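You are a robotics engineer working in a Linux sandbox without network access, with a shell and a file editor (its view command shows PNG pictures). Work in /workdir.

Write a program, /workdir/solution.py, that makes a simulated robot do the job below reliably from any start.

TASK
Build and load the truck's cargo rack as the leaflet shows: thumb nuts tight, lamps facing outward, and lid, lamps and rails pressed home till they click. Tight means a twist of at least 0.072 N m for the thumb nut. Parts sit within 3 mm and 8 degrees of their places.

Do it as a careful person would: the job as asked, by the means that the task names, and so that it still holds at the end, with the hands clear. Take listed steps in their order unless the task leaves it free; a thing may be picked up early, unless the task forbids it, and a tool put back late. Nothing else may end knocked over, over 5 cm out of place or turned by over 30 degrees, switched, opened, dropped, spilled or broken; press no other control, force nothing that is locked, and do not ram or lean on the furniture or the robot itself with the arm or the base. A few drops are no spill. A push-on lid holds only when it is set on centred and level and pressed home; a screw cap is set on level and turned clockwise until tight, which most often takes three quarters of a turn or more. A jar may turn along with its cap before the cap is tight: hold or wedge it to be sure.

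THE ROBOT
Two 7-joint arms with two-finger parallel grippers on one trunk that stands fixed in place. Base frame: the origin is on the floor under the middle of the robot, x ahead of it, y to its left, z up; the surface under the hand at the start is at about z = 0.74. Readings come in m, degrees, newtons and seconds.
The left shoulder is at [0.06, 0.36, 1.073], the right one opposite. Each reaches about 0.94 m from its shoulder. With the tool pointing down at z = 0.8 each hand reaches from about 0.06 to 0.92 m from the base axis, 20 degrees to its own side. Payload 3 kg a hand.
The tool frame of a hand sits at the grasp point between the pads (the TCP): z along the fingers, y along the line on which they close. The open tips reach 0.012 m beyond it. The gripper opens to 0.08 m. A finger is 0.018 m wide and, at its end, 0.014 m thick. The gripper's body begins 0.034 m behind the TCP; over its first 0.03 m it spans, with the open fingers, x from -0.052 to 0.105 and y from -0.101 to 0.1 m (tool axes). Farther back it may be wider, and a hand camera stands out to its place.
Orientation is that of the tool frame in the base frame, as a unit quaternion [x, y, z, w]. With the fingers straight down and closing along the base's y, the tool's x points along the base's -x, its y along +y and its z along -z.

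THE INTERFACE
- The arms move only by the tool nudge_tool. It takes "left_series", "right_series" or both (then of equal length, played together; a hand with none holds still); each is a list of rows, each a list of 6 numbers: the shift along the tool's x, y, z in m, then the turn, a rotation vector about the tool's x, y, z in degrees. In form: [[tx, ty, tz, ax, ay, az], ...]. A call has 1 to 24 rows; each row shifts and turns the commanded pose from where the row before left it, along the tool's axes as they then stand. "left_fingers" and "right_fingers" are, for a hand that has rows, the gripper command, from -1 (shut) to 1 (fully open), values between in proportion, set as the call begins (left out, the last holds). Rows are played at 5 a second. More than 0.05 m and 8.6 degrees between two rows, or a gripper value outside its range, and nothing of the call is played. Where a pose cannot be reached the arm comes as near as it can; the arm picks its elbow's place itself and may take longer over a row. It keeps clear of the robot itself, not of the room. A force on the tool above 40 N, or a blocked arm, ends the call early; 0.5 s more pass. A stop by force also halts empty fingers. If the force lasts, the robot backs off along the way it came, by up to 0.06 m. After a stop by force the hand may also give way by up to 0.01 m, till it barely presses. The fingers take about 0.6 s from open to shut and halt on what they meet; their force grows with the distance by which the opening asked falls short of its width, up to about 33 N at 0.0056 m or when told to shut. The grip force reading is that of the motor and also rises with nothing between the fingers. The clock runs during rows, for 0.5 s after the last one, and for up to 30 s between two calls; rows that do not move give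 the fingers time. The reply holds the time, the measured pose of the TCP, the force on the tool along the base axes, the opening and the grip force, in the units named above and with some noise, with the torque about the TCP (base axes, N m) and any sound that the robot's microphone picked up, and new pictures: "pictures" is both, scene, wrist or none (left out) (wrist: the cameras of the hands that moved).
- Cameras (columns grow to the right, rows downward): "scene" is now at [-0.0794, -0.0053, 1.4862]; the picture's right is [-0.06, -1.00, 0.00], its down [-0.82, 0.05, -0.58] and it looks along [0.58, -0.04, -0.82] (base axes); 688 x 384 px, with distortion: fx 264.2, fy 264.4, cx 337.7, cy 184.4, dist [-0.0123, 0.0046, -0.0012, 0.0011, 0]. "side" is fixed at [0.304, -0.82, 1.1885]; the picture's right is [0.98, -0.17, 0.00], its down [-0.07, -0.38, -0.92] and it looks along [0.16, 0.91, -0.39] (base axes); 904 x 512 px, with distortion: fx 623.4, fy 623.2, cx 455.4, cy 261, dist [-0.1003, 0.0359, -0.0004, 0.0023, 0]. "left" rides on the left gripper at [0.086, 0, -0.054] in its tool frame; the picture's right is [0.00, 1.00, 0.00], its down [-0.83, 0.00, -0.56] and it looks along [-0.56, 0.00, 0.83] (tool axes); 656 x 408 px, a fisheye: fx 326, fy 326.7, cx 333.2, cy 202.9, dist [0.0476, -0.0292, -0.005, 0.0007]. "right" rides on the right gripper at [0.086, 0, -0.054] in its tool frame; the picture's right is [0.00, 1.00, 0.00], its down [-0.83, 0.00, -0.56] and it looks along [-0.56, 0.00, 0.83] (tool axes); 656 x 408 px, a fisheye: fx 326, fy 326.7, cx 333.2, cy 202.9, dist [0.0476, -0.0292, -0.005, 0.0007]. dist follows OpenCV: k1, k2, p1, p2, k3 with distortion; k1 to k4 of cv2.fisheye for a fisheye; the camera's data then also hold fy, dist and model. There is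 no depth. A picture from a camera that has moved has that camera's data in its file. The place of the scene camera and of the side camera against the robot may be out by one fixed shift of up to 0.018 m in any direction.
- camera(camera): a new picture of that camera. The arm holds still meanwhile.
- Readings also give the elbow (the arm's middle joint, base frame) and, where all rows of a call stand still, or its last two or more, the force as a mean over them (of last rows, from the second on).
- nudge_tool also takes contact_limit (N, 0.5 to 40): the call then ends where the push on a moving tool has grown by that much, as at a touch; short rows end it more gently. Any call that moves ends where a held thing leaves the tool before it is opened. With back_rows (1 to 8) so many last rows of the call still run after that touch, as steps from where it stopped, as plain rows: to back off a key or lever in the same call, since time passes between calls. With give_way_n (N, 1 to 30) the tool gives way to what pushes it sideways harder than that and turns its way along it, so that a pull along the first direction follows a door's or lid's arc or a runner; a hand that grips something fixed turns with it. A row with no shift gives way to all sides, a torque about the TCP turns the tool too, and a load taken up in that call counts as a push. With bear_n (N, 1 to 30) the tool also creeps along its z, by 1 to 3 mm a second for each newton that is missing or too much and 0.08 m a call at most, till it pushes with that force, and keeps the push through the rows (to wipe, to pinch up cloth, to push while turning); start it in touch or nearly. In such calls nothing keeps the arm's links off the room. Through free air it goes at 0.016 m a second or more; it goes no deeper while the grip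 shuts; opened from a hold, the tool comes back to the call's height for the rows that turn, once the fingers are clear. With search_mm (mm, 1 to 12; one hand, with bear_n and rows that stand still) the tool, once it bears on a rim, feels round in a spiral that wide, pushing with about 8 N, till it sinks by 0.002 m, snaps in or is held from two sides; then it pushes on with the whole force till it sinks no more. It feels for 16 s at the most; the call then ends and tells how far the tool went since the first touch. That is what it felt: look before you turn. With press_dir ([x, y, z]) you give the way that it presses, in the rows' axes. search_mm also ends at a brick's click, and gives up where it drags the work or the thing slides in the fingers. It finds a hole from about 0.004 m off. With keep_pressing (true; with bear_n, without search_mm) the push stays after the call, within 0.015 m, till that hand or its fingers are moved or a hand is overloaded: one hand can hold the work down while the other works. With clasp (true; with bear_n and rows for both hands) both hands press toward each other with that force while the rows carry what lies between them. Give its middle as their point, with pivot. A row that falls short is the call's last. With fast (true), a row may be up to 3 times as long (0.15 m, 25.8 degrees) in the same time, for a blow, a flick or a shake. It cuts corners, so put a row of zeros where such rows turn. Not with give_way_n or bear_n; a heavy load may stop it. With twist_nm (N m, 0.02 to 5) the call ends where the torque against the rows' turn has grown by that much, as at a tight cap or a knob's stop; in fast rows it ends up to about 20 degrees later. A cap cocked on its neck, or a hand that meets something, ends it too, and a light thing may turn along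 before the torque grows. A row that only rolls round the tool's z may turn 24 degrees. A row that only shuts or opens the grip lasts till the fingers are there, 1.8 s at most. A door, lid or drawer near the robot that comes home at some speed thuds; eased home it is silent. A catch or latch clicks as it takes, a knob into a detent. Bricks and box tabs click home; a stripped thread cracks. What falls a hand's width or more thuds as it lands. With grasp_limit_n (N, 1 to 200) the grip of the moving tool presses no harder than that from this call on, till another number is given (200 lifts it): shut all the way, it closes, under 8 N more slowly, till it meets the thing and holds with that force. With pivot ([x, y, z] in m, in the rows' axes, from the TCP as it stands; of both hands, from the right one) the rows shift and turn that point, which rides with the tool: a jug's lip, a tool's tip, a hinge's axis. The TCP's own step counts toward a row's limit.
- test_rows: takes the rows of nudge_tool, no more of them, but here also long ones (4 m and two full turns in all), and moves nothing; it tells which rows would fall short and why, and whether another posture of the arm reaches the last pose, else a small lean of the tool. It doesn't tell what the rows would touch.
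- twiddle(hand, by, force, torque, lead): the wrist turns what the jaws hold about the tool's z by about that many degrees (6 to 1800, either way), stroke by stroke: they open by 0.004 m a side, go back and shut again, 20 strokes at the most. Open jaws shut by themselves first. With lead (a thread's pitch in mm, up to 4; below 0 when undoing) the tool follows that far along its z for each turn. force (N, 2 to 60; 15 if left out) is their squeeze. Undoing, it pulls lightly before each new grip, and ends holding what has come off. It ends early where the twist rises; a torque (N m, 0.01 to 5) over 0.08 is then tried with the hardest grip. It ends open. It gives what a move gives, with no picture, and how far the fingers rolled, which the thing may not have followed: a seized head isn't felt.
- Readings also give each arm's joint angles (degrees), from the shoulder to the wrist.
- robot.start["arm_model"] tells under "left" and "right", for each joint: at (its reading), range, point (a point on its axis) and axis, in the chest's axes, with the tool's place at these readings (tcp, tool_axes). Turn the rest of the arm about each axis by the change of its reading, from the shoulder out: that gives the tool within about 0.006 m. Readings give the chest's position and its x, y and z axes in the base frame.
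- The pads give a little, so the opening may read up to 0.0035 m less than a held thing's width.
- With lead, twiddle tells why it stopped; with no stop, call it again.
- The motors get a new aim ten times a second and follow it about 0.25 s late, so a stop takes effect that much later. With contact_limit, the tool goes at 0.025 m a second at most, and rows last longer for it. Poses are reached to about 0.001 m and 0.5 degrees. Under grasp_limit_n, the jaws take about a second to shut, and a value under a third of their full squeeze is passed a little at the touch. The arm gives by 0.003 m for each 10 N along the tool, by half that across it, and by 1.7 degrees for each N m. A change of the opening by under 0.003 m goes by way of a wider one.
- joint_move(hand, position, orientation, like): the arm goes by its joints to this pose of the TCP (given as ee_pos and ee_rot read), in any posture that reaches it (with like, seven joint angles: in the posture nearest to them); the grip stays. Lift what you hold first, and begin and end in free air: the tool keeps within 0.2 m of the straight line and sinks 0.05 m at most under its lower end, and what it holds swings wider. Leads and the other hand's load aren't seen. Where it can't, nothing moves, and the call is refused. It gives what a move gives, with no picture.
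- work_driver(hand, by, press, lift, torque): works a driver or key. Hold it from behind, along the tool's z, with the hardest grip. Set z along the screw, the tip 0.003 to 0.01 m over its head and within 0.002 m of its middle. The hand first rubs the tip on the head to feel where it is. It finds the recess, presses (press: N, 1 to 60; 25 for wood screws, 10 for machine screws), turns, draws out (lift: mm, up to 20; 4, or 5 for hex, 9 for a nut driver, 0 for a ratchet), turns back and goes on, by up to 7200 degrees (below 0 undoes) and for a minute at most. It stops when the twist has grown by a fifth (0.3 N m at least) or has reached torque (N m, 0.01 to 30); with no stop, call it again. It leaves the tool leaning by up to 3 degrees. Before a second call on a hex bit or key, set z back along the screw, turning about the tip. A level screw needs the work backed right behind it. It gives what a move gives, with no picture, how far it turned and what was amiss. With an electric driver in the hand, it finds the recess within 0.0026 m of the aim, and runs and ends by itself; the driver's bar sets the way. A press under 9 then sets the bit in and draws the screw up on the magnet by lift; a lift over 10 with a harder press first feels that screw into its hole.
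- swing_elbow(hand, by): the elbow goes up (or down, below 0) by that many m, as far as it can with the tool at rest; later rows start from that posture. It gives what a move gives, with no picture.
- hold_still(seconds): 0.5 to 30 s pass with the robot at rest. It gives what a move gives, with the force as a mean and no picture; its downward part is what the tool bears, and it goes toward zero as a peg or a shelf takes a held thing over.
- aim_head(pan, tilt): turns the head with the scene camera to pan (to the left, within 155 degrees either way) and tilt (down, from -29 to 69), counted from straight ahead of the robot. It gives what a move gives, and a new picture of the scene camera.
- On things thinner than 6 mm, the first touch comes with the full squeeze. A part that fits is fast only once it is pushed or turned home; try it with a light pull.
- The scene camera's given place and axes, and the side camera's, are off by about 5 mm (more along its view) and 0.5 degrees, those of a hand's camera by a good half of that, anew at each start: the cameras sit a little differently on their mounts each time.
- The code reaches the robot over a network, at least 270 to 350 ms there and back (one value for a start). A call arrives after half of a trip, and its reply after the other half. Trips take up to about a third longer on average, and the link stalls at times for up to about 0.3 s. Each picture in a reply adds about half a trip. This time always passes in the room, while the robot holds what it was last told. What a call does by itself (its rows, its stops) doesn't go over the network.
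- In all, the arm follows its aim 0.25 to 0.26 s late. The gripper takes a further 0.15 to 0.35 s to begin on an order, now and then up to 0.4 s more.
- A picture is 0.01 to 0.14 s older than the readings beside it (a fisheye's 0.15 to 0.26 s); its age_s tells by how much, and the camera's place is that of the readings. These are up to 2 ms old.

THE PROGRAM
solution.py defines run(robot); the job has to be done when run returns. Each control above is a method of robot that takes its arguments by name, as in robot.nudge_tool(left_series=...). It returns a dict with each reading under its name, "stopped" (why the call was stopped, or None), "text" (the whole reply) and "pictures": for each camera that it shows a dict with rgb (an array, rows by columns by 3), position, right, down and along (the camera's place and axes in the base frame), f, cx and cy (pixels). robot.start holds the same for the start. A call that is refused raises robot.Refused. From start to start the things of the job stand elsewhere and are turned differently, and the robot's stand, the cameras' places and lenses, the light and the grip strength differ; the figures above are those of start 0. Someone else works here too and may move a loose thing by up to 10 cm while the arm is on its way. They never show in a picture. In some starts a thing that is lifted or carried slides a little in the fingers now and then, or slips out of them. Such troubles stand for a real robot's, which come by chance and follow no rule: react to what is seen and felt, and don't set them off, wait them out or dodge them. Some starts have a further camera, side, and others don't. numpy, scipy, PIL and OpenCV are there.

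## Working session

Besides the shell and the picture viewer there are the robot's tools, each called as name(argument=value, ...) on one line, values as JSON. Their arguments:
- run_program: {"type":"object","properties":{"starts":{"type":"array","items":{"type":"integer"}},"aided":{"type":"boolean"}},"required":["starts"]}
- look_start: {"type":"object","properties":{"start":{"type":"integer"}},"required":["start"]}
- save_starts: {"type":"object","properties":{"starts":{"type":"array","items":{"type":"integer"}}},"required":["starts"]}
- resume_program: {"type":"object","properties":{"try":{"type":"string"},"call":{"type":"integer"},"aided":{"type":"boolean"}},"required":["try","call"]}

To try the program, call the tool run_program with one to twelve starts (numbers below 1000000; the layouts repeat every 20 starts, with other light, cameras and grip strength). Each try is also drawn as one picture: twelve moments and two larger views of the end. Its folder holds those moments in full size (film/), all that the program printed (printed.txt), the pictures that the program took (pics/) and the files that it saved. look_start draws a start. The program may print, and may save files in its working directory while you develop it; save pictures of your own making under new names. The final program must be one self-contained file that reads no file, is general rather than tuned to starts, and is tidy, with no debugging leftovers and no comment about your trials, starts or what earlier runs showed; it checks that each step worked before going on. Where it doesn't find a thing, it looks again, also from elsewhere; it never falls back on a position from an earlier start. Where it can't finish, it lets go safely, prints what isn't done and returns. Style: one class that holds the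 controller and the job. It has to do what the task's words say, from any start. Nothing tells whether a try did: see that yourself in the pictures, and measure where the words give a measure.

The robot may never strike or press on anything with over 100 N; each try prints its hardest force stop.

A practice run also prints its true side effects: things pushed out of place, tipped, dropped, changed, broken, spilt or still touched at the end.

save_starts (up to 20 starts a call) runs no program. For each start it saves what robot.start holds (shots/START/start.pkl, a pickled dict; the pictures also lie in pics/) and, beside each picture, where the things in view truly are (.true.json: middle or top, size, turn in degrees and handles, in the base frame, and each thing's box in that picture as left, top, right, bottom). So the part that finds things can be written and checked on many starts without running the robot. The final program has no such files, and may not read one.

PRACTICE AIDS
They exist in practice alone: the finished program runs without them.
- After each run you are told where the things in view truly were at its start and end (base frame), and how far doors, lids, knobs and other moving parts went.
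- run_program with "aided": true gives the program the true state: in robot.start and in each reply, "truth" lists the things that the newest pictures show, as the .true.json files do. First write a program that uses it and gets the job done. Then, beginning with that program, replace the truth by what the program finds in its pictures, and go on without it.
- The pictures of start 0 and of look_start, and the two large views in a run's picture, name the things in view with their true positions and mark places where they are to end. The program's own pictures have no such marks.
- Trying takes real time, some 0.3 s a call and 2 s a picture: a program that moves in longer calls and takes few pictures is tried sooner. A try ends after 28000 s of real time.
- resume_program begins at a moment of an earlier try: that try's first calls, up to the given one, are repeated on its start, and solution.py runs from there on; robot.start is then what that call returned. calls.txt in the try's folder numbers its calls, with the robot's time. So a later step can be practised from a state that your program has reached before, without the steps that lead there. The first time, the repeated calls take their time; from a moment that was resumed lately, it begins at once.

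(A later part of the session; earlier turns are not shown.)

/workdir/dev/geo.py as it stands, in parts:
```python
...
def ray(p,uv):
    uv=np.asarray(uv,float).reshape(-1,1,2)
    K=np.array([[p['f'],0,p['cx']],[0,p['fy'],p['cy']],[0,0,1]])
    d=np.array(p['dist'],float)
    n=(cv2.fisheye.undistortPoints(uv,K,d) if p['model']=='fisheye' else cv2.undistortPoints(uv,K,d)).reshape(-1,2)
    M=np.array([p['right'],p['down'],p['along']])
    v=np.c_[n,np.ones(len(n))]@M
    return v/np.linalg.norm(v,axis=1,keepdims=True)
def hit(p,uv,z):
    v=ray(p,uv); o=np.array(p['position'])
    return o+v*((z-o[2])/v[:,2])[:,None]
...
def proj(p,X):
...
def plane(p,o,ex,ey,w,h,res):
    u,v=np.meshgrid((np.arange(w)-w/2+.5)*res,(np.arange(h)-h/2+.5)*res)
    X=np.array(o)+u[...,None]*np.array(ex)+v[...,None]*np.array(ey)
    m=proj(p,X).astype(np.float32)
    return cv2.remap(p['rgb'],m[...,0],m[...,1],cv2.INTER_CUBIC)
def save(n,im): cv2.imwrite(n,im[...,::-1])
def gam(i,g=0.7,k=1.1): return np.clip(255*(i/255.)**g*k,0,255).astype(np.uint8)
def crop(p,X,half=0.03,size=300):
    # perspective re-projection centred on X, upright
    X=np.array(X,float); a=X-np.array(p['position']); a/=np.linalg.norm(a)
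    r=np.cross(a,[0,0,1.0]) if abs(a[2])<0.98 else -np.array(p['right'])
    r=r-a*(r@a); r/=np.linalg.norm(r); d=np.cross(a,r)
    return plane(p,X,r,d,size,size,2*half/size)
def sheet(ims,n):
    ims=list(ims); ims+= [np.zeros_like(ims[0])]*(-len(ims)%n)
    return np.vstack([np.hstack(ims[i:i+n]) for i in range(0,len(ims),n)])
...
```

View /workdir/v/a.png

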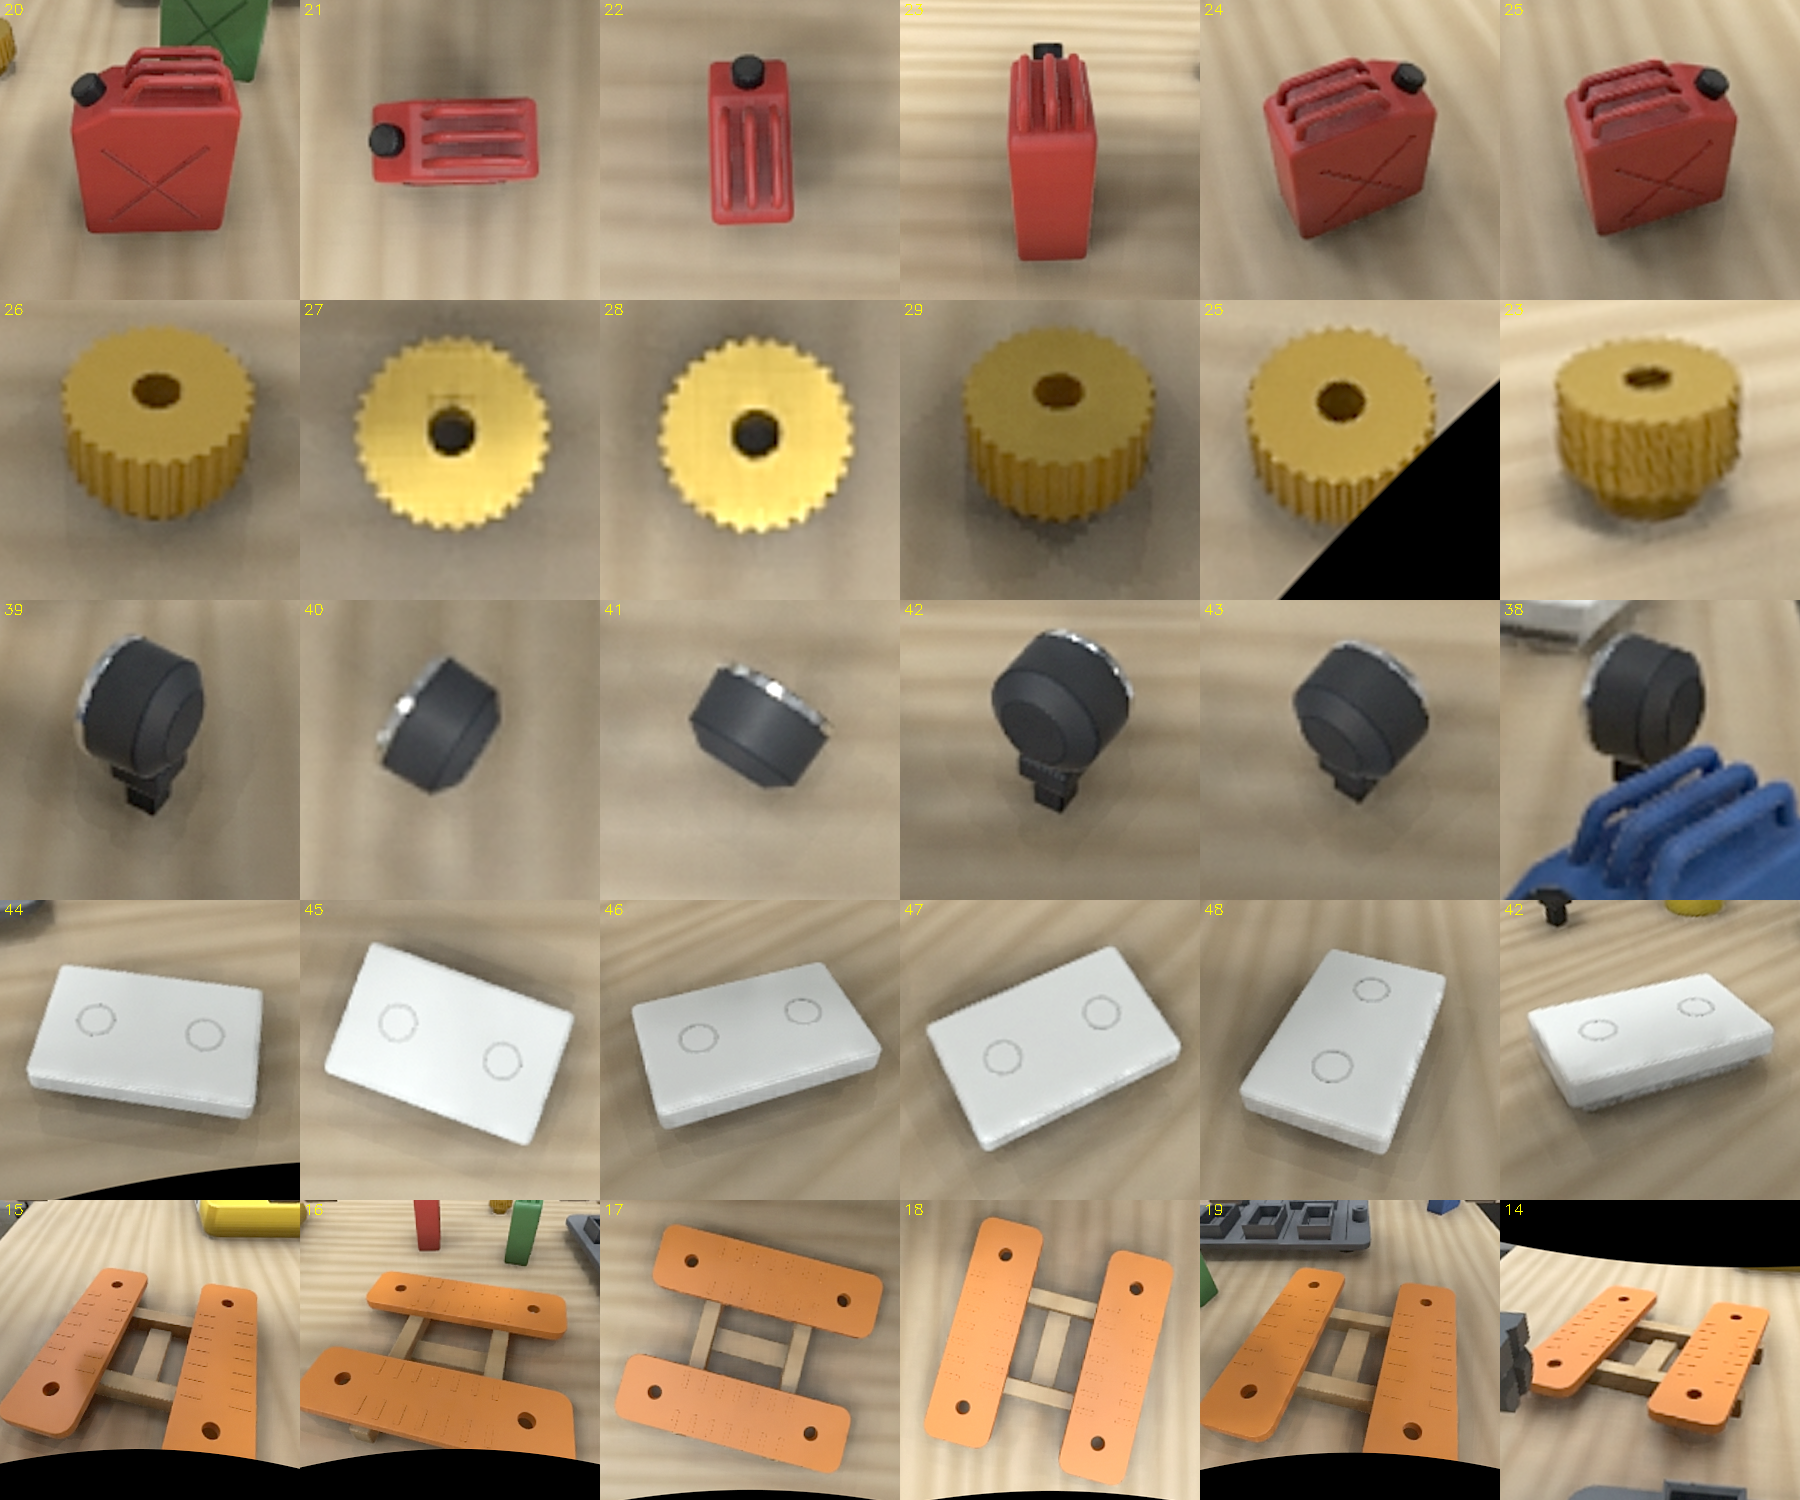

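View /workdir/v/b.png

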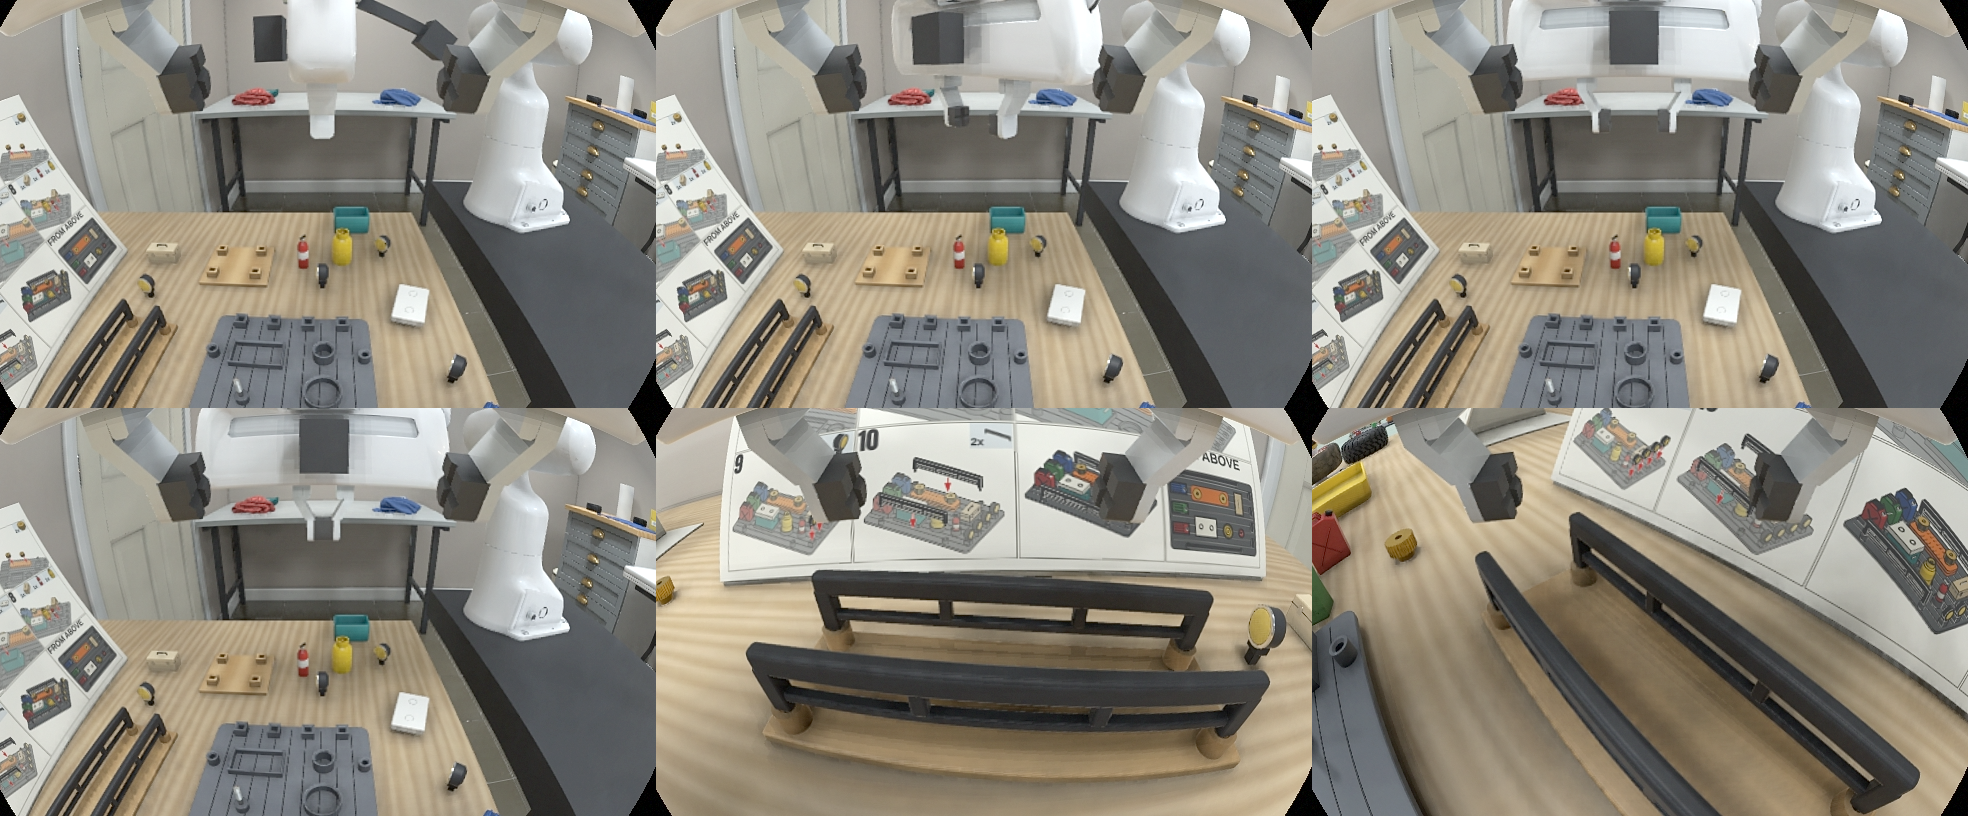

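```bash
cd /workdir/dev; cat > ba.py <<'EOF'
from geo import *
from scipy.spatial.transform import Rotation as Rot
from scipy.optimize import least_squares
np.set_printoptions(precision=4,suppress=True,linewidth=200)
def corrected(p,d):
    M=np.array([p['right'],p['down'],p['along']]); U,_,V=np.linalg.svd(M); M=U@V
    q=dict(p); q['position']=np.array(p['position'])+d[:3]@M
    M2=Rot.from_rotvec(d[3:6]).as_matrix().T@M
    q['right'],q['down'],q['along']=M2
    if len(d)>6: q['f']=p['f']*(1+d[6]); q['fy']=p['fy']*(1+d[6]); q['cx']=p['cx']+d[7]*300; q['cy']=p['cy']+d[8]*300
    return q
def calib(P,n=6):
    res=0.0004; W=900
    F=[]
    sift=cv2.SIFT_create(contrastThreshold=0.015)
    for p in P:
        c=hit(p,[(330,170)],0.75)[0]
        im=plane(p,c,[1,0,0],[0,-1,0],W,W,res)
        k,de=sift.detectAndCompute(cv2.cvtColor(im,cv2.COLOR_RGB2GRAY),None)
        xy=(np.array([a.pt for a in k])-W/2+.5)*res
        X=c+np.c_[xy[:,0],-xy[:,1],0*xy[:,0]]
        uv=proj(p,X); ok=(uv[:,1]<275)&(uv[:,1]>8)&(uv[:,0]>40)&(uv[:,0]<616)&(np.array([a.size for a in k])<25)
        F.append((X[ok],uv[ok],de[ok]))
    M=[]
    for i in range(len(P)):
        for j in range(i):
            for a,b in cv2.BFMatcher().knnMatch(F[i][2],F[j][2],k=2):
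                if a.distance<0.7*b.distance and np.linalg.norm(F[i][0][a.queryIdx]-F[j][0][a.trainIdx])<0.012:
                    M.append((i,j,*F[i][1][a.queryIdx],*F[j][1][a.trainIdx]))
    M=np.array(M); print(len(M))
    def f(d):
        Q=[corrected(p,d) for p in P]
        o=np.zeros((2,len(M),3)); v=o.copy()
        for i,q in enumerate(Q):
            for s in (0,1):
                m=M[:,s]==i
                if m.any(): v[s,m]=ray(q,M[m,2+2*s:4+2*s]); o[s,m]=q['position']
        nn=np.cross(v[0],v[1]); l=np.linalg.norm(nn,axis=1)
        return ((o[0]-o[1])*nn).sum(1)/(l+0.02)*1000
    r=least_squares(f,np.zeros(n),loss='cauchy',f_scale=0.15,x_scale=1e-3,diff_step=None)
    print(r.x*1000,np.median(abs(r.fun)),np.sqrt(np.diag(np.linalg.inv(r.jac.T@r.jac)))*150)
    return r.x
if __name__=='__main__':
    log=pickle.load(open('../runs/004_start0/log.pkl','rb'))
    P=[o['pictures']['left'] for t,o in log]
    d=calib(P[:50]); calib(P[:50],9)
    pickle.dump([corrected(p,d) for p in P],open('P4.pkl','wb'))
    for t,o in log[:50:5]:
        p=o['pictures']['left'];R=Rot.from_quat(o['left_ee_rot']).as_matrix()
        print((p['position']-o['left_ee_pos'])@R*1000,p['along']@R,p['right']@R)
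EOF
time python3 ba.py
```

```text
2085
[ 0.4469 -1.2407 -0.5786  0.3497  1.7346 -1.5964] 0.5964105813684871 [0.0456 0.0683 0.053  0.3522 0.2143 0.161 ]
2085
[ 0.4298 -1.3495 -0.5568  2.1784 -0.1997 -1.7993  0.0493 -2.2277 -2.3287] 0.5879997096058742 [0.051  0.0876 0.1405 0.8941 1.5581 0.1639 0.6552 1.7961 1.1043]
[ 85.9915   0.6497 -54.5397] [-0.5624 -0.0015  0.827 ] [-0.0019  1.      0.0007]
[ 86.9732   0.0962 -54.2807] [-0.5636  0.0009  0.8261] [-0.0003  1.     -0.0013]
[ 85.7259  -0.3245 -54.2668] [-0.5617 -0.0012  0.8274] [-0.002   1.      0.0001]
[ 85.5659  -0.0325 -54.1588] [-0.5617 -0.0016  0.8274] [-0.0008  1.      0.0014]
[ 86.3909   0.1958 -54.6976] [-0.5628 -0.0007  0.8266] [-0.001   1.      0.0001]
[ 85.5098  -0.1871 -54.1491] [-0.5609 -0.0013  0.8278] [-0.0015  1.0001  0.0005]
[ 86.5047   0.4839 -54.6069] [-0.5618 -0.0014  0.8272] [-0.0008  1.      0.0013]
[ 85.9931   0.2938 -54.0326] [-0.5621 -0.001   0.827 ] [-0.0003  1.      0.0009]
[ 86.7114   0.0538 -54.366 ] [-0.5637  0.0001  0.826 ] [-0.0006  1.     -0.0005]
[ 86.0686   0.5734 -54.7876] [-0.562  -0.0009  0.8272] [-0.0017  1.     -0.0001]
real	0m34.908s
user	1m3.639s
sys	0m1.121s
```

```bash
cd /workdir/dev; cat >> geo.py <<'EOF'
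def grid(im,res,step=0.01):
    im=im.copy(); h,w=im.shape[:2]
    for k in range(-40,41):
        x=int(round(w/2+k*step/res-.5)); y=int(round(h/2-k*step/res-.5))
        if 0<=x<w: cv2.line(im,(x,0),(x,8),(255,0,0),1); cv2.putText(im,str(int(round(k*step*1000))),(x-10,20),0,0.35,(255,0,0),1)
        if 0<=y<h: cv2.line(im,(0,y),(8,y),(255,0,0),1); cv2.putText(im,str(int(round(k*step*1000))),(10,y+4),0,0.35,(255,0,0),1)
    return im
EOF
python3 -c "
from geo import *
P=pickle.load(open('P4.pkl','rb'))
a=np.radians(-91); ex=np.array([np.cos(a),np.sin(a),0]); ey=np.array([-np.sin(a),np.cos(a),0])
res=0.0002
ims=[grid(gam(plane(P[i],[0.434,0.036,0.752],ex,-ey,1300,860,res),0.8,1.3),res) for i in (0,)]
save('../v/a.png',ims[0])
ims=[gam(crop(P[i],np.array([0.434,0.036,0.755])+ex*x+ey*y,0.04,450),0.8,1.4) for i,x,y in [(10,0.1,0.03),(16,-0.03,0.03),(15,-0.1,0),(42,0.05,-0.04),(26,-0.03,0.04),(44,0.1,-0.04),(31,-0.04,0.04),(7,0.1,0)]]
save('../v/b.png',sheet(ims,4))
"
```

```text
(no output)
```

View /workdir/v/a.png

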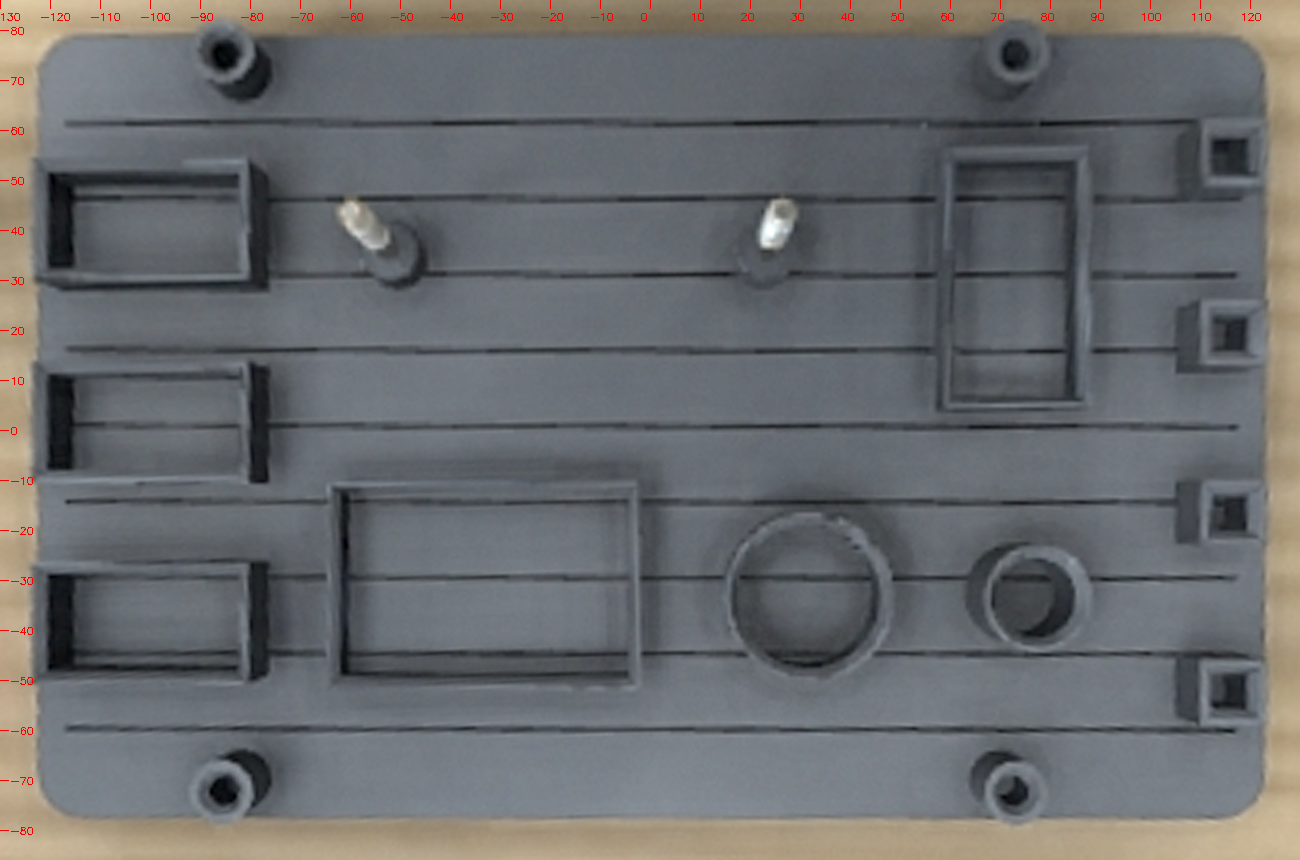

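View /workdir/v/b.png

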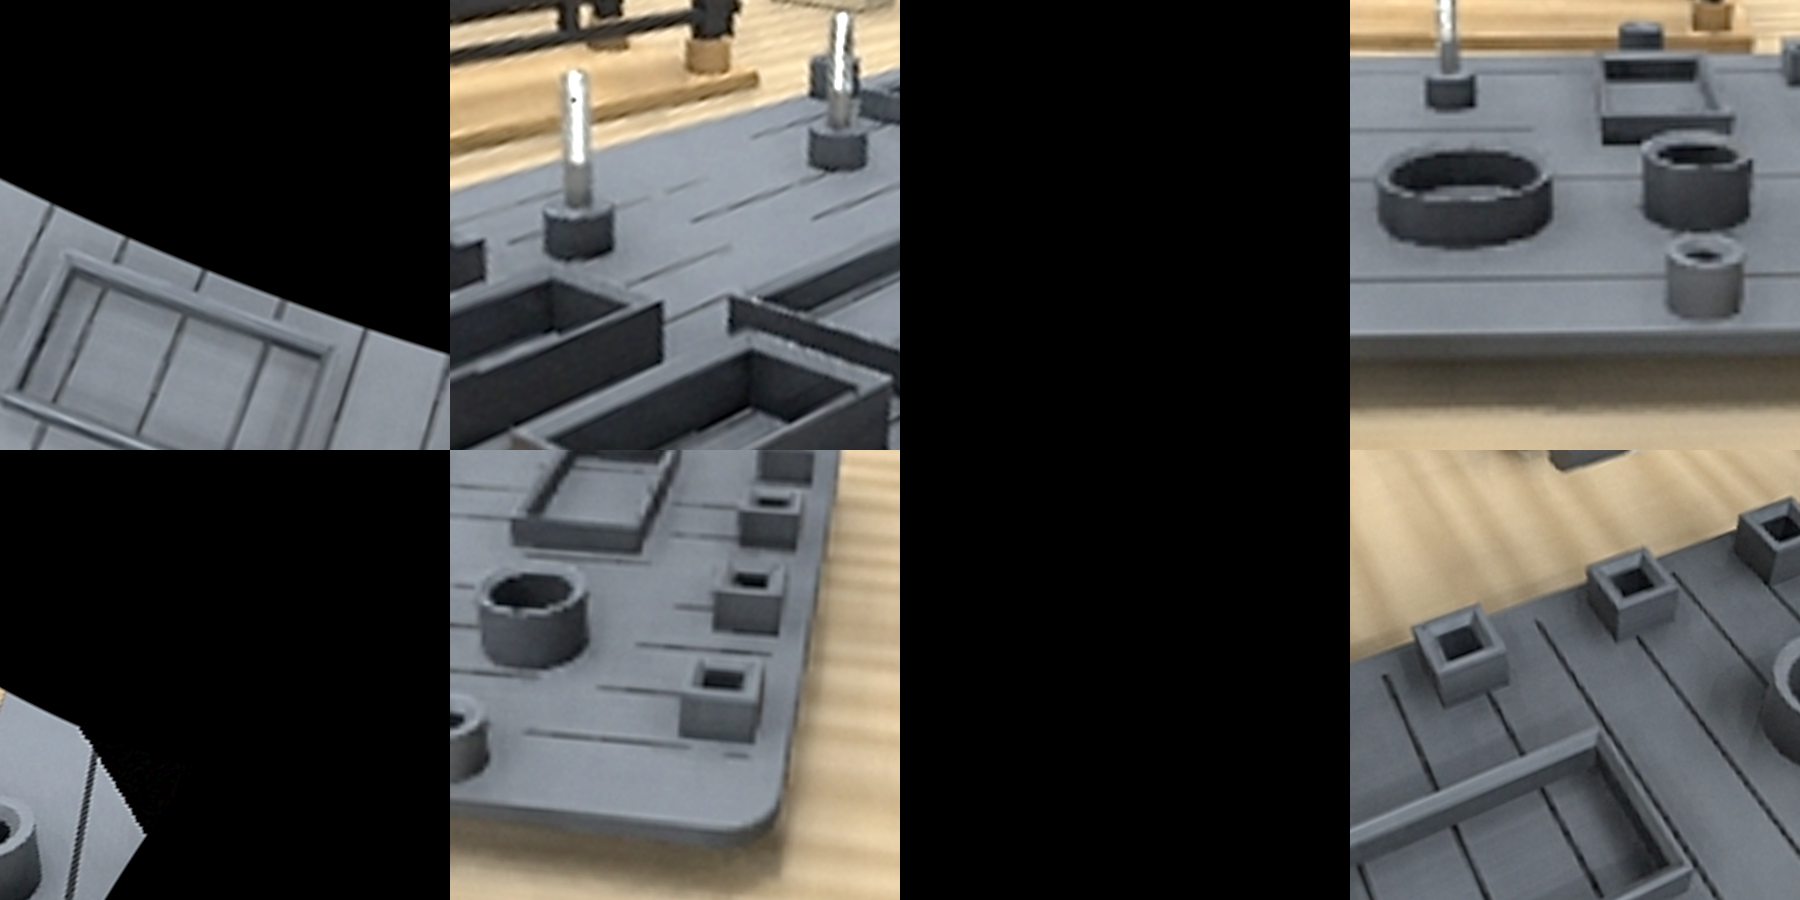

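```bash
cd /workdir/dev; cat > v0.py <<'EOF'
import numpy as np, cv2
from types import SimpleNamespace as Bag
from scipy.spatial.transform import Rotation

MM = 0.001

def frame(at=(0, 0, 0), yaw=0.0, pitch=0.0, roll=0.0):
    T = np.eye(4)
    T[:3, :3] = Rotation.from_euler('ZYX', [yaw, pitch, roll], degrees=True).as_matrix()
    T[:3, 3] = at
    return T

def apply(T, points):
    return np.asarray(points) @ T[:3, :3].T + T[:3, 3]

def twist(six):
    T = np.eye(4)
    T[:3, :3] = Rotation.from_rotvec(six[3:]).as_matrix()
    T[:3, 3] = six[:3]
    return T

def untwist(T):
    return np.r_[T[:3, 3], Rotation.from_matrix(T[:3, :3]).as_rotvec()]

inv = np.linalg.inv

def unit(v):
    return v / (np.linalg.norm(v, axis=-1, keepdims=True) + 1e-12)

def rect(w, d, z, r=0.0):
    corners = np.array([[1, 1], [-1, 1], [-1, -1], [1, -1]]) * [w / 2 - r, d / 2 - r]
    arc = np.radians(np.linspace(0, 90, 5)) if r else np.zeros(1)
    return np.array([[x + r * np.cos(a + k * np.pi / 2), y + r * np.sin(a + k * np.pi / 2), z]
                     for k, (x, y) in enumerate(corners) for a in arc])

def disc(d, z, n=20):
    a = np.arange(n) * 2 * np.pi / n
    r = d / (1 + np.cos(np.pi / n))
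    return np.c_[r * np.cos(a), r * np.sin(a), np.full(n, z)]

def loft(paint, rings, at=(0, 0, 0), **turn):
    V = apply(frame(at, **turn), np.array(rings, float)) * MM
    W = np.roll(V, -1, 1)
    side = unit(np.cross(W[:-1] - V[:-1] + W[1:] - V[1:], V[1:] - V[:-1] + W[1:] - W[:-1]))
    ends = unit(np.cross(V[[0, -1]], W[[0, -1]]).sum(1)) * [[-1], [1]]
    n = V.shape[1]
    faces = np.concatenate([np.tile(ends[0], (1, n, 1)), side, np.tile(ends[1], (1, n, 1))])
    edges = np.concatenate([np.stack([V, W, faces[:-1], faces[1:]], 2).reshape(-1, 4, 3),
                            np.stack([V[:-1], V[1:], np.roll(side, 1, 1), side], 2).reshape(-1, 4, 3)])
    low, high = (np.tile(V[k].mean(0), (n, 1)) for k in (0, -1))
    tris = np.concatenate([np.stack([V[:-1], W[:-1], W[1:]], 2).reshape(-1, 3, 3),
                           np.stack([V[:-1], W[1:], V[1:]], 2).reshape(-1, 3, 3),
                           np.stack([low, W[0], V[0]], 1), np.stack([high, V[-1], W[-1]], 1)])
    return Bag(edges=edges, tris=tris, paint=np.full(len(tris), paint), edge_paint=np.full(len(edges), paint))

def join(*solids):
    m = Bag(**{k: np.concatenate([getattr(s, k) for s in solids]) for k in ('edges', 'tris', 'paint', 'edge_paint')})
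    m.normals = unit(np.cross(m.tris[:, 1] - m.tris[:, 0], m.tris[:, 2] - m.tris[:, 0]))
    m.crease = (m.edges[:, 2] * m.edges[:, 3]).sum(1) < 0.75
    return m

def pixels(lens, c):
    r = np.hypot(c[..., 0], c[..., 1]) + 1e-12
    t = np.arctan2(r, c[..., 2])
    k = lens.dist
    s = t * (1 + t * t * (k[0] + t * t * (k[1] + t * t * (k[2] + t * t * k[3])))) / r
    return c[..., :2] * s[..., None] * lens.f + lens.c

def hidden(model, eye, points, slack=0.0006):
    tris = model.tris[((eye - model.tris[:, 0]) * model.normals).sum(1) > 1e-6] - eye
    if not len(tris) or not len(points):
        return np.zeros(len(points), bool)
    d = (points - eye).astype(np.float32)
    w = (inv(tris.transpose(0, 2, 1)).astype(np.float32).reshape(-1, 3) @ d.T).reshape(len(tris), 3, -1)
    return ((w.min(1) > 1e-5) & (w.sum(1) > 1 + slack / np.linalg.norm(d, axis=1))).any(0)

def outline(model, eye, step):
    a, b, n1, n2 = model.edges.transpose(1, 0, 2)
    f1, f2 = (((eye - a) * n).sum(1) > 0 for n in (n1, n2))
    use = np.flatnonzero((f1 != f2) | (f1 & model.crease))
    run = np.cumsum(np.linalg.norm(b - a, axis=1)[use])
    s = np.arange(step / 2, run[-1], step)
    k = np.searchsorted(run, s)
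    e = use[k]
    t = (run[k] - s) / np.linalg.norm(b - a, axis=1)[e]
    points = b[e] + (a - b)[e] * t[:, None]
    seen = ~hidden(model, eye, points)
    return e[seen], t[seen], (f1 != f2)[e[seen]]

def sample(image, uv):
    uv = uv.astype(np.float32)
    return cv2.remap(image, uv[..., 0], uv[..., 1], cv2.INTER_LINEAR, borderMode=cv2.BORDER_REPLICATE)

def find_edges(image, uv, normal, reach):
    s = np.arange(-reach - 1.5, reach + 1.51, 0.5)
    line = sample(image, uv[:, None] + s[None, :, None] * normal[:, None])
    slope = np.linalg.norm(line[:, 2:] - line[:, :-2], axis=2)
    s = s[2:-2]
    left, mid, right = slope[:, :-2], slope[:, 1:-1], slope[:, 2:]
    merit = np.where((mid >= left) & (mid > right), mid, 0) * np.exp(-(s / reach) ** 2)
    k = merit.argmax(1)
    i = np.arange(len(k))
    l, m, r = left[i, k], mid[i, k], right[i, k]
    shift = s[k] + np.clip(0.25 * (l - r) / (l - 2 * m + r - 1e-9), -0.25, 0.25)
    return shift, np.where(merit[i, k] > 0, m, 0)
EOF
cat > shape.py <<'EOF'
"""offline: fit shape parameters, body pose, mount and per-view offsets"""
from v0 import *
import pickle
np.set_printoptions(precision=2,suppress=True,linewidth=200)
def mkview(p):
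    M=np.array([p['right'],p['down'],p['along']]); U,_,V=np.linalg.svd(M)
    T=np.eye(4); T[:3,:3]=(U@V).T; T[:3,3]=p['position']
    im=cv2.GaussianBlur(np.sqrt(p['rgb'].astype(np.float32)/255),(0,0),0.7)
    m=np.ones(im.shape[:2],np.uint8); yy,xx=np.mgrid[:408,:656]
    m[np.hypot(xx-333,yy-203)>335]=0; m[:4]=0; m[:,:4]=0; m[:,-4:]=0; m[385:]=0
    m[(yy>275)&(abs(xx-333)>98)&(abs(xx-333)<260)]=0; m[(yy>345)&(abs(xx-333)>98)]=0
    return Bag(T=T,im=im,rgb=p['rgb'],f=np.array([p['f'],p['fy']]),c=np.array([p['cx'],p['cy']]),dist=p['dist'],ok=m)
def pts(model,e,t): 
    a,b=model.edges[e,0],model.edges[e,1]; return b+(a-b)*t[:,None], unit(a-b)
def measure(v,C,model,T,reach,step,others=()):
    G=inv(C)@T; eye=inv(G)[:3,3]
    e,t,sil=outline(model,eye,step)
    X,d=pts(model,e,t); c=apply(G,X); uv=pixels(v,c)
    ok=(uv[:,0]>0)&(uv[:,0]<655)&(uv[:,1]>0)&(uv[:,1]<407)&(c[:,2]>0.01)
    ok[ok]=v.ok[uv[ok,1].astype(int),uv[ok,0].astype(int)]>0
    for m2,T2 in others:
        ok&=~hidden(m2,apply(inv(T2),C[:3,3]),apply(inv(T2)@T,X))
    tan=(pixels(v,c+1e-4*d@G[:3,:3].T)-uv)/1e-4
    ok&=np.linalg.norm(tan,axis=1)*np.linalg.norm(c,axis=1)/326>0.25
    e,t,c,uv,tan,X=e[ok],t[ok],c[ok],uv[ok],tan[ok],X[ok]
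    if len(e)<3: return None
    n=unit(tan[:,::-1]*[1,-1])
    sh,st=find_edges(v.im,uv,n,reach)
    g=np.stack([((pixels(v,c+1e-5*k)-uv)*n).sum(1)/1e-5 for k in np.eye(3)],1)
    return Bag(e=e,t=t,c=c,X=X,uv=uv,n=n,sh=sh,st=st,g=g,gb=g@G[:3,:3])
def fit(views,build,par,free,T,mount=None,fitmount=False,perview=0,reaches=(4,3,2,2,1.5,1.5),step=0.002,dof=(1,1,0,0,0,1),others=(),offs=None,prior=1.0):
    par=dict(par); par0=dict(par); mount=np.eye(4) if mount is None else mount
    offs=[np.eye(4) for v in views] if offs is None else list(offs)
    nf=len(free); N=nf+12+6*len(views)
    for reach in reaches:
        model=build(Bag(**par)); dm=[build(Bag(**{**par,k:par[k]+0.01})) for k in free]
        H=np.zeros((N,N)); b=np.zeros(N); ms=[]
        for i,v in enumerate(views):
            m=measure(v,v.T@mount@offs[i],model,T,reach,step,others); ms.append(m)
            if m is None: continue
            J=np.zeros((len(m.e),N))
            for k,d in enumerate(dm): J[:,k]=((pts(d,m.e,m.t)[0]-m.X)*m.gb).sum(1)/0.01
            J[:,nf:nf+6]=np.c_[m.gb,np.cross(m.X,m.gb)]
            J[:,nf+6:nf+12]=J[:,nf+12+6*i:nf+18+6*i]=-np.c_[m.g,np.cross(m.c,m.g)]
            w=np.minimum(m.st/0.04,1)**2/(1+(m.sh/(0.35*reach))**2)
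            H+=J.T@(J*w[:,None]); b+=J.T@(w*m.sh)
        pr=np.r_[np.full(nf,prior),[1e-3 if d else 1e16 for d in dof],np.full(6,1e2 if fitmount else 1e16),np.tile([perview or 1e16]*3+[(perview or 1e16)*0.1]*3,len(views))]
        cur=np.r_[[par[k]-par0[k] for k in free],np.zeros(12),np.concatenate([untwist(o) for o in offs]) if perview else np.zeros(6*len(views))]
        x=np.linalg.solve(H+np.diag(pr),b-pr*cur)
        for k,n in enumerate(free): par[n]+=x[k]
        T=T@twist(x[nf:nf+6]); mount=mount@twist(x[nf+6:nf+12])
        offs=[o@twist(x[nf+12+6*i:nf+18+6*i]) for i,o in enumerate(offs)]
    a=np.concatenate([m.sh[m.st>0.04] for m in ms if m is not None])
    print('n',len(a),'median px',round(float(np.median(abs(a))),3),'pose',T[:3,3]*1000,round(np.degrees(np.arctan2(T[1,0],T[0,0])),2),'mount',untwist(mount)*1000)
    if free: print(', '.join('%s=%.2f'%(k,par[k]) for k in par))
    return Bag(par=par,T=T,mount=mount,offs=offs,model=build(Bag(**par)))
def overlay(v,C,model,T,half=None,size=400,centre=(0,0,0),step=0.001,g=0.75):
    from geo import gam
    G=inv(C)@T; e,t,_=outline(model,inv(G)[:3,3],step); c=apply(G,pts(model,e,t)[0])
    if half is None:
        k=size/656; im=cv2.resize(gam(v.rgb,g),None,fx=k,fy=k,interpolation=cv2.INTER_CUBIC); uv=(pixels(v,c)+.5)*k-.5
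    else:
        o=apply(G,centre); a=unit(o); up=C[2,:3]; r=unit(np.cross(a,up)); d=np.cross(a,r)
        s=(np.arange(size)-size/2+.5)*2*half/size
        m=pixels(v,o+s[None,:,None]*r+s[:,None,None]*d).astype(np.float32)
        im=gam(cv2.remap(v.rgb,m[...,0],m[...,1],cv2.INTER_CUBIC),g)
        q=c*(np.linalg.norm(o)/(c@a))[:,None]; uv=np.c_[q@r,q@d]*size/2/half+size/2-.5
    for u in uv:
        if np.all(abs(u)<5000): cv2.circle(im,(int(u[0]*16),int(u[1]*16)),10,(0,255,0),-1,cv2.LINE_AA,4)
    return im
EOF
cat > fdeck.py <<'EOF'
from shape import *
from geo import save,sheet,label
def pocket(w,d,h,wall,ch,top,at):
    return loft(0,[rect(w,d,top),rect(w,d,top+h),rect(w-2*wall+2*ch,d-2*wall+2*ch,top+h),rect(w-2*wall,d-2*wall,top+h-ch*1.5),rect(w-2*wall,d-2*wall,top)],(*at,0))
def cup(w,h,wall,ch,top,at):
    return loft(0,[disc(w,top),disc(w,top+h),disc(w-2*wall+2*ch,top+h),disc(w-2*wall,top+h-ch*1.5),disc(w-2*wall,top)],(*at,0))
def deck(p):
    S=[loft(0,[rect(p.W,p.D,p.z0,p.r),rect(p.W,p.D,p.top-p.c,p.r),rect(p.W-2*p.c,p.D-2*p.c,p.top,p.r-p.c)])]
    S+=[pocket(p.cw,p.cd,p.chh,p.cwall,1,p.top,(p.cx,p.cy0+y*p.cy)) for y in(-1,0,1)]
    S+=[pocket(p.bw,p.bd,p.bh,p.bwall,1,p.top,(p.bx,p.by)),pocket(p.tw,p.td,p.th,p.twall,1,p.top,(p.tx,p.ty))]
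    S+=[cup(p.gw,p.gh,p.gwall,1,p.top,(p.gx,p.gy)),cup(p.fw,p.fh,p.fwall,1,p.top,(p.fx,p.fy))]
    S+=[pocket(p.lw,p.lw,p.lh,p.lwall,1,p.top,(p.lx,p.ly0+y*p.ly)) for y in(-3,-1,1,3)]
    S+=[cup(p.rw,p.rh,p.rwall,1,p.top,(x,p.ry0+y*p.ry)) for y in(-1,1) for x in(p.rx0,p.rx1)]
    S+=[loft(0,[disc(p.pw,p.top),disc(p.pw,p.top+p.ph),disc(p.sw,p.top+p.ph),disc(p.sw,p.sh)],(x,p.sy,0)) for x in(p.sx0,p.sx1)]
    return join(*S)
par=dict(W=244,D=156,z0=6,top=12,r=8,c=0.8,cw=41,cd=23,chh=10,cwall=2.5,cx=-97,cy=38,cy0=0,bw=60,bd=40,bh=7,bwall=2.5,bx=-32,by=-31,tw=28,td=50,th=6,twall=2.5,tx=71,ty=29,
 gw=32,gh=8,gwall=2.5,gx=31,gy=-31,fw=20,fh=12,fwall=2.5,fx=73,fy=-31,lw=12,lh=8,lwall=3,lx=111,ly=17,ly0=0,rw=12,rh=9,rwall=3,rx0=-82,rx1=70,ry=70,ry0=0,pw=11,ph=6,sw=5,sh=45,sx0=-50,sx1=22,sy=33)
if __name__=='__main__':
    log=pickle.load(open('../runs/004_start0/log.pkl','rb'))
    ids=list(range(15))+[16,30,31,32,34,35,38,42,44,45,47,48]
    V=[mkview(log[i][1]['pictures']['left']) for i in ids]
    r=fit(V,deck,par,[],frame((0.434,0.036,0.74),-91),twist(np.array([0.45,-1.24,-0.58,0.3,1.7,-1.6])/1000),True,0,(6,5,4,3),0.003)
    r=fit(V,deck,par,[k for k in par if k not in('top',)],r.T,r.mount,True,1e6,(4,4,3,3,2,2,2,1.5,1.5,1.5),0.002,dof=(1,1,1,0,0,1))
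    for i,o in zip(ids,r.offs):
        C=V[ids.index(i)].T; 
        o2=log[i][1]; R=Rotation.from_quat(o2['left_ee_rot']).as_matrix()
        Tt=np.eye(4);Tt[:3,:3]=R;Tt[:3,3]=o2['left_ee_pos']
        print(i,untwist(o)*1000,'world',C[:3,:3]@o[:3,3]*1000,'cam in tool',(inv(Tt)@C@r.mount@o)[:3,3]*1000)
    pickle.dump(r,open('deckfit.pkl','wb'))
    save('../v/a.png',sheet([overlay(V[k],V[k].T@r.mount@r.offs[k],r.model,r.T,size=984,step=0.002) for k in (1,3,7,15)],2))
EOF
time python3 fdeck.py
```

```text
n 24573 median px 1.097 pose [434.1  36.  740. ] -91.08 mount [ 0.45 -1.53  0.68  3.49  1.98 -1.01]
n 35997 median px 0.427 pose [434.19  36.52 741.28] -91.14 mount [ 0.56 -1.52 -0.52  1.34  2.22  0.05]
W=244.28, D=156.16, z0=8.00, top=12.00, r=8.73, c=0.02, cw=40.70, cd=22.37, chh=9.82, cwall=1.47, cx=-96.14, cy=38.06, cy0=0.07, bw=58.01, bd=38.15, bh=5.06, bwall=1.17, bx=-31.74, by=-30.93, tw=27.12, td=49.76, th=5.01, twall=1.77, tx=70.66, ty=28.52, gw=30.22, gh=7.37, gwall=1.37, gx=30.67, gy=-32.06, fw=18.90, fh=12.46, fwall=1.14, fx=72.77, fy=-32.42, lw=12.44, lh=8.91, lwall=3.54, lx=110.49, ly=17.02, ly0=0.06, rw=11.54, rh=8.85, rwall=3.98, rx0=-81.04, rx1=69.40, ry=70.17, ry0=0.10, pw=11.70, ph=8.10, sw=4.53, sh=42.91, sx0=-49.98, sx1=22.25, sy=33.19
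0 [ 0.32  0.55 -0.23  1.69  0.38  0.94] world [0.48 0.32 0.36] cam in tool [ 87.21   1.53 -54.61]
1 [-0.52 -0.15 -0.64 -1.5   4.38  1.43] world [-0.3  -0.52  0.59] cam in tool [ 87.99   0.65 -54.78]
2 [-0.16 -0.1  -0.19 -3.27  0.6  -1.24] world [-0.14 -0.16  0.16] cam in tool [ 87.83   1.04 -54.14]
3 [ 0.35 -0.11  0.07 -0.68 -0.8   0.31] world [-0.09  0.36 -0.1 ] cam in tool [ 87.82   1.41 -54.02]
4 [ 0.04  0.44 -0.39  1.89  2.36  0.38] world [0.33 0.04 0.48] cam in tool [ 87.4    1.08 -54.59]
5 [-0.43  0.8  -0.13  3.98 -0.73 -0.23] world [-0.43 -0.74  0.33] cam in tool [ 87.93   0.23 -54.41]
6 [ 0.18 -0.11 -0.51  2.02 -2.73 -1.16] world [0.18 0.38 0.35] cam in tool [ 88.44   1.11 -54.24]
7 [ 0.33 -0.03  0.07  0.26 -3.92 -0.98] world [ 0.33 -0.02 -0.07] cam in tool [ 88.38   1.1  -53.54]
8 [-0.93 -0.11  0.01  2.02  0.02 -1.31] world [-0.93  0.09 -0.07] cam in tool [ 88.34  -0.16 -53.9 ]
9 [ 0.4  -0.03 -0.34  3.19 -5.37 -2.5 ] world [0.4  0.21 0.27] cam in tool [ 88.41   0.91 -54.59]
10 [ 0.49 -0.34 -0.52 -5.24 -1.55  1.13] world [-0.5  -0.45  0.41] cam in tool [ 87.84   0.73 -54.08]
11 [ 0.34  0.19  0.12 -1.78 -1.48 -0.51] world [-0.34  0.23  0.01] cam in tool [ 86.59   0.48 -54.15]
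12 [-0.04  0.09 -0.35 -0.38 -1.25 -1.49] world [ 0.04 -0.12  0.34] cam in tool [ 87.18   0.52 -54.33]
13 [-0.44  0.34 -0.39  1.44  3.24  0.78] world [0.44 0.06 0.52] cam in tool [ 87.31   0.   -54.51]
14 [-0.09  0.37 -0.1  -1.73  0.73 -0.15] world [0.09 0.25 0.3 ] cam in tool [ 86.94   0.26 -54.01]
16 [ 0.25 -0.57  0.29 -2.16  0.88  0.15] world [-0.1   0.25 -0.64] cam in tool [ 88.13   1.28 -53.14]
30 [ 0.44  0.25  0.52 -0.96  1.3   0.22] world [ 0.4   0.42 -0.45] cam in tool [ 87.55   1.49 -53.89]
31 [0. 0. 0. 0. 0. 0.] world [0. 0. 0.] cam in tool [ 87.82   0.95 -53.61]
32 [-0.85  0.1   0.07 -0.82  1.97  0.24] world [ 0.69 -0.52  0.02] cam in tool [ 87.07   0.04 -53.99]
34 [ 0.64  0.43  0.12  0.39 -2.03  0.71] world [0.06 0.72 0.29] cam in tool [ 86.98   1.6  -54.  ]
35 [ 0.56  0.46 -0.88  3.29  0.98  1.18] world [-0.45  0.55  0.89] cam in tool [ 87.65   1.41 -54.59]
38 [-0.19 -0.45  0.75  0.87 -0.36 -0.34] world [-0.19 -0.35 -0.81] cam in tool [ 88.2    0.51 -53.78]
42 [ 0.28 -0.17 -0.11  0.79  0.92  1.29] world [-0.19  0.28 -0.08] cam in tool [ 87.6    1.18 -53.99]
44 [-0.65 -0.76  0.98 -2.43  3.95  0.26] world [ 0.36 -0.66 -1.18] cam in tool [ 87.32   0.51 -52.9 ]
45 [-0.15 -0.48  0.46 -0.46 -0.07  0.27] world [-0.36 -0.16 -0.56] cam in tool [ 87.75   0.98 -53.71]
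47 [-0.01 -0.14  0.88  0.2  -0.72  1.36] world [ 0.36 -0.4  -0.71] cam in tool [ 87.57   1.35 -53.18]
48 [-0.16 -0.47  0.43 -0.6  -0.7  -0.75] world [-0.16 -0.07 -0.64] cam in tool [ 88.51   0.55 -53.44]
real	0m10.970s
user	0m18.702s
sys	0m1.211s
```

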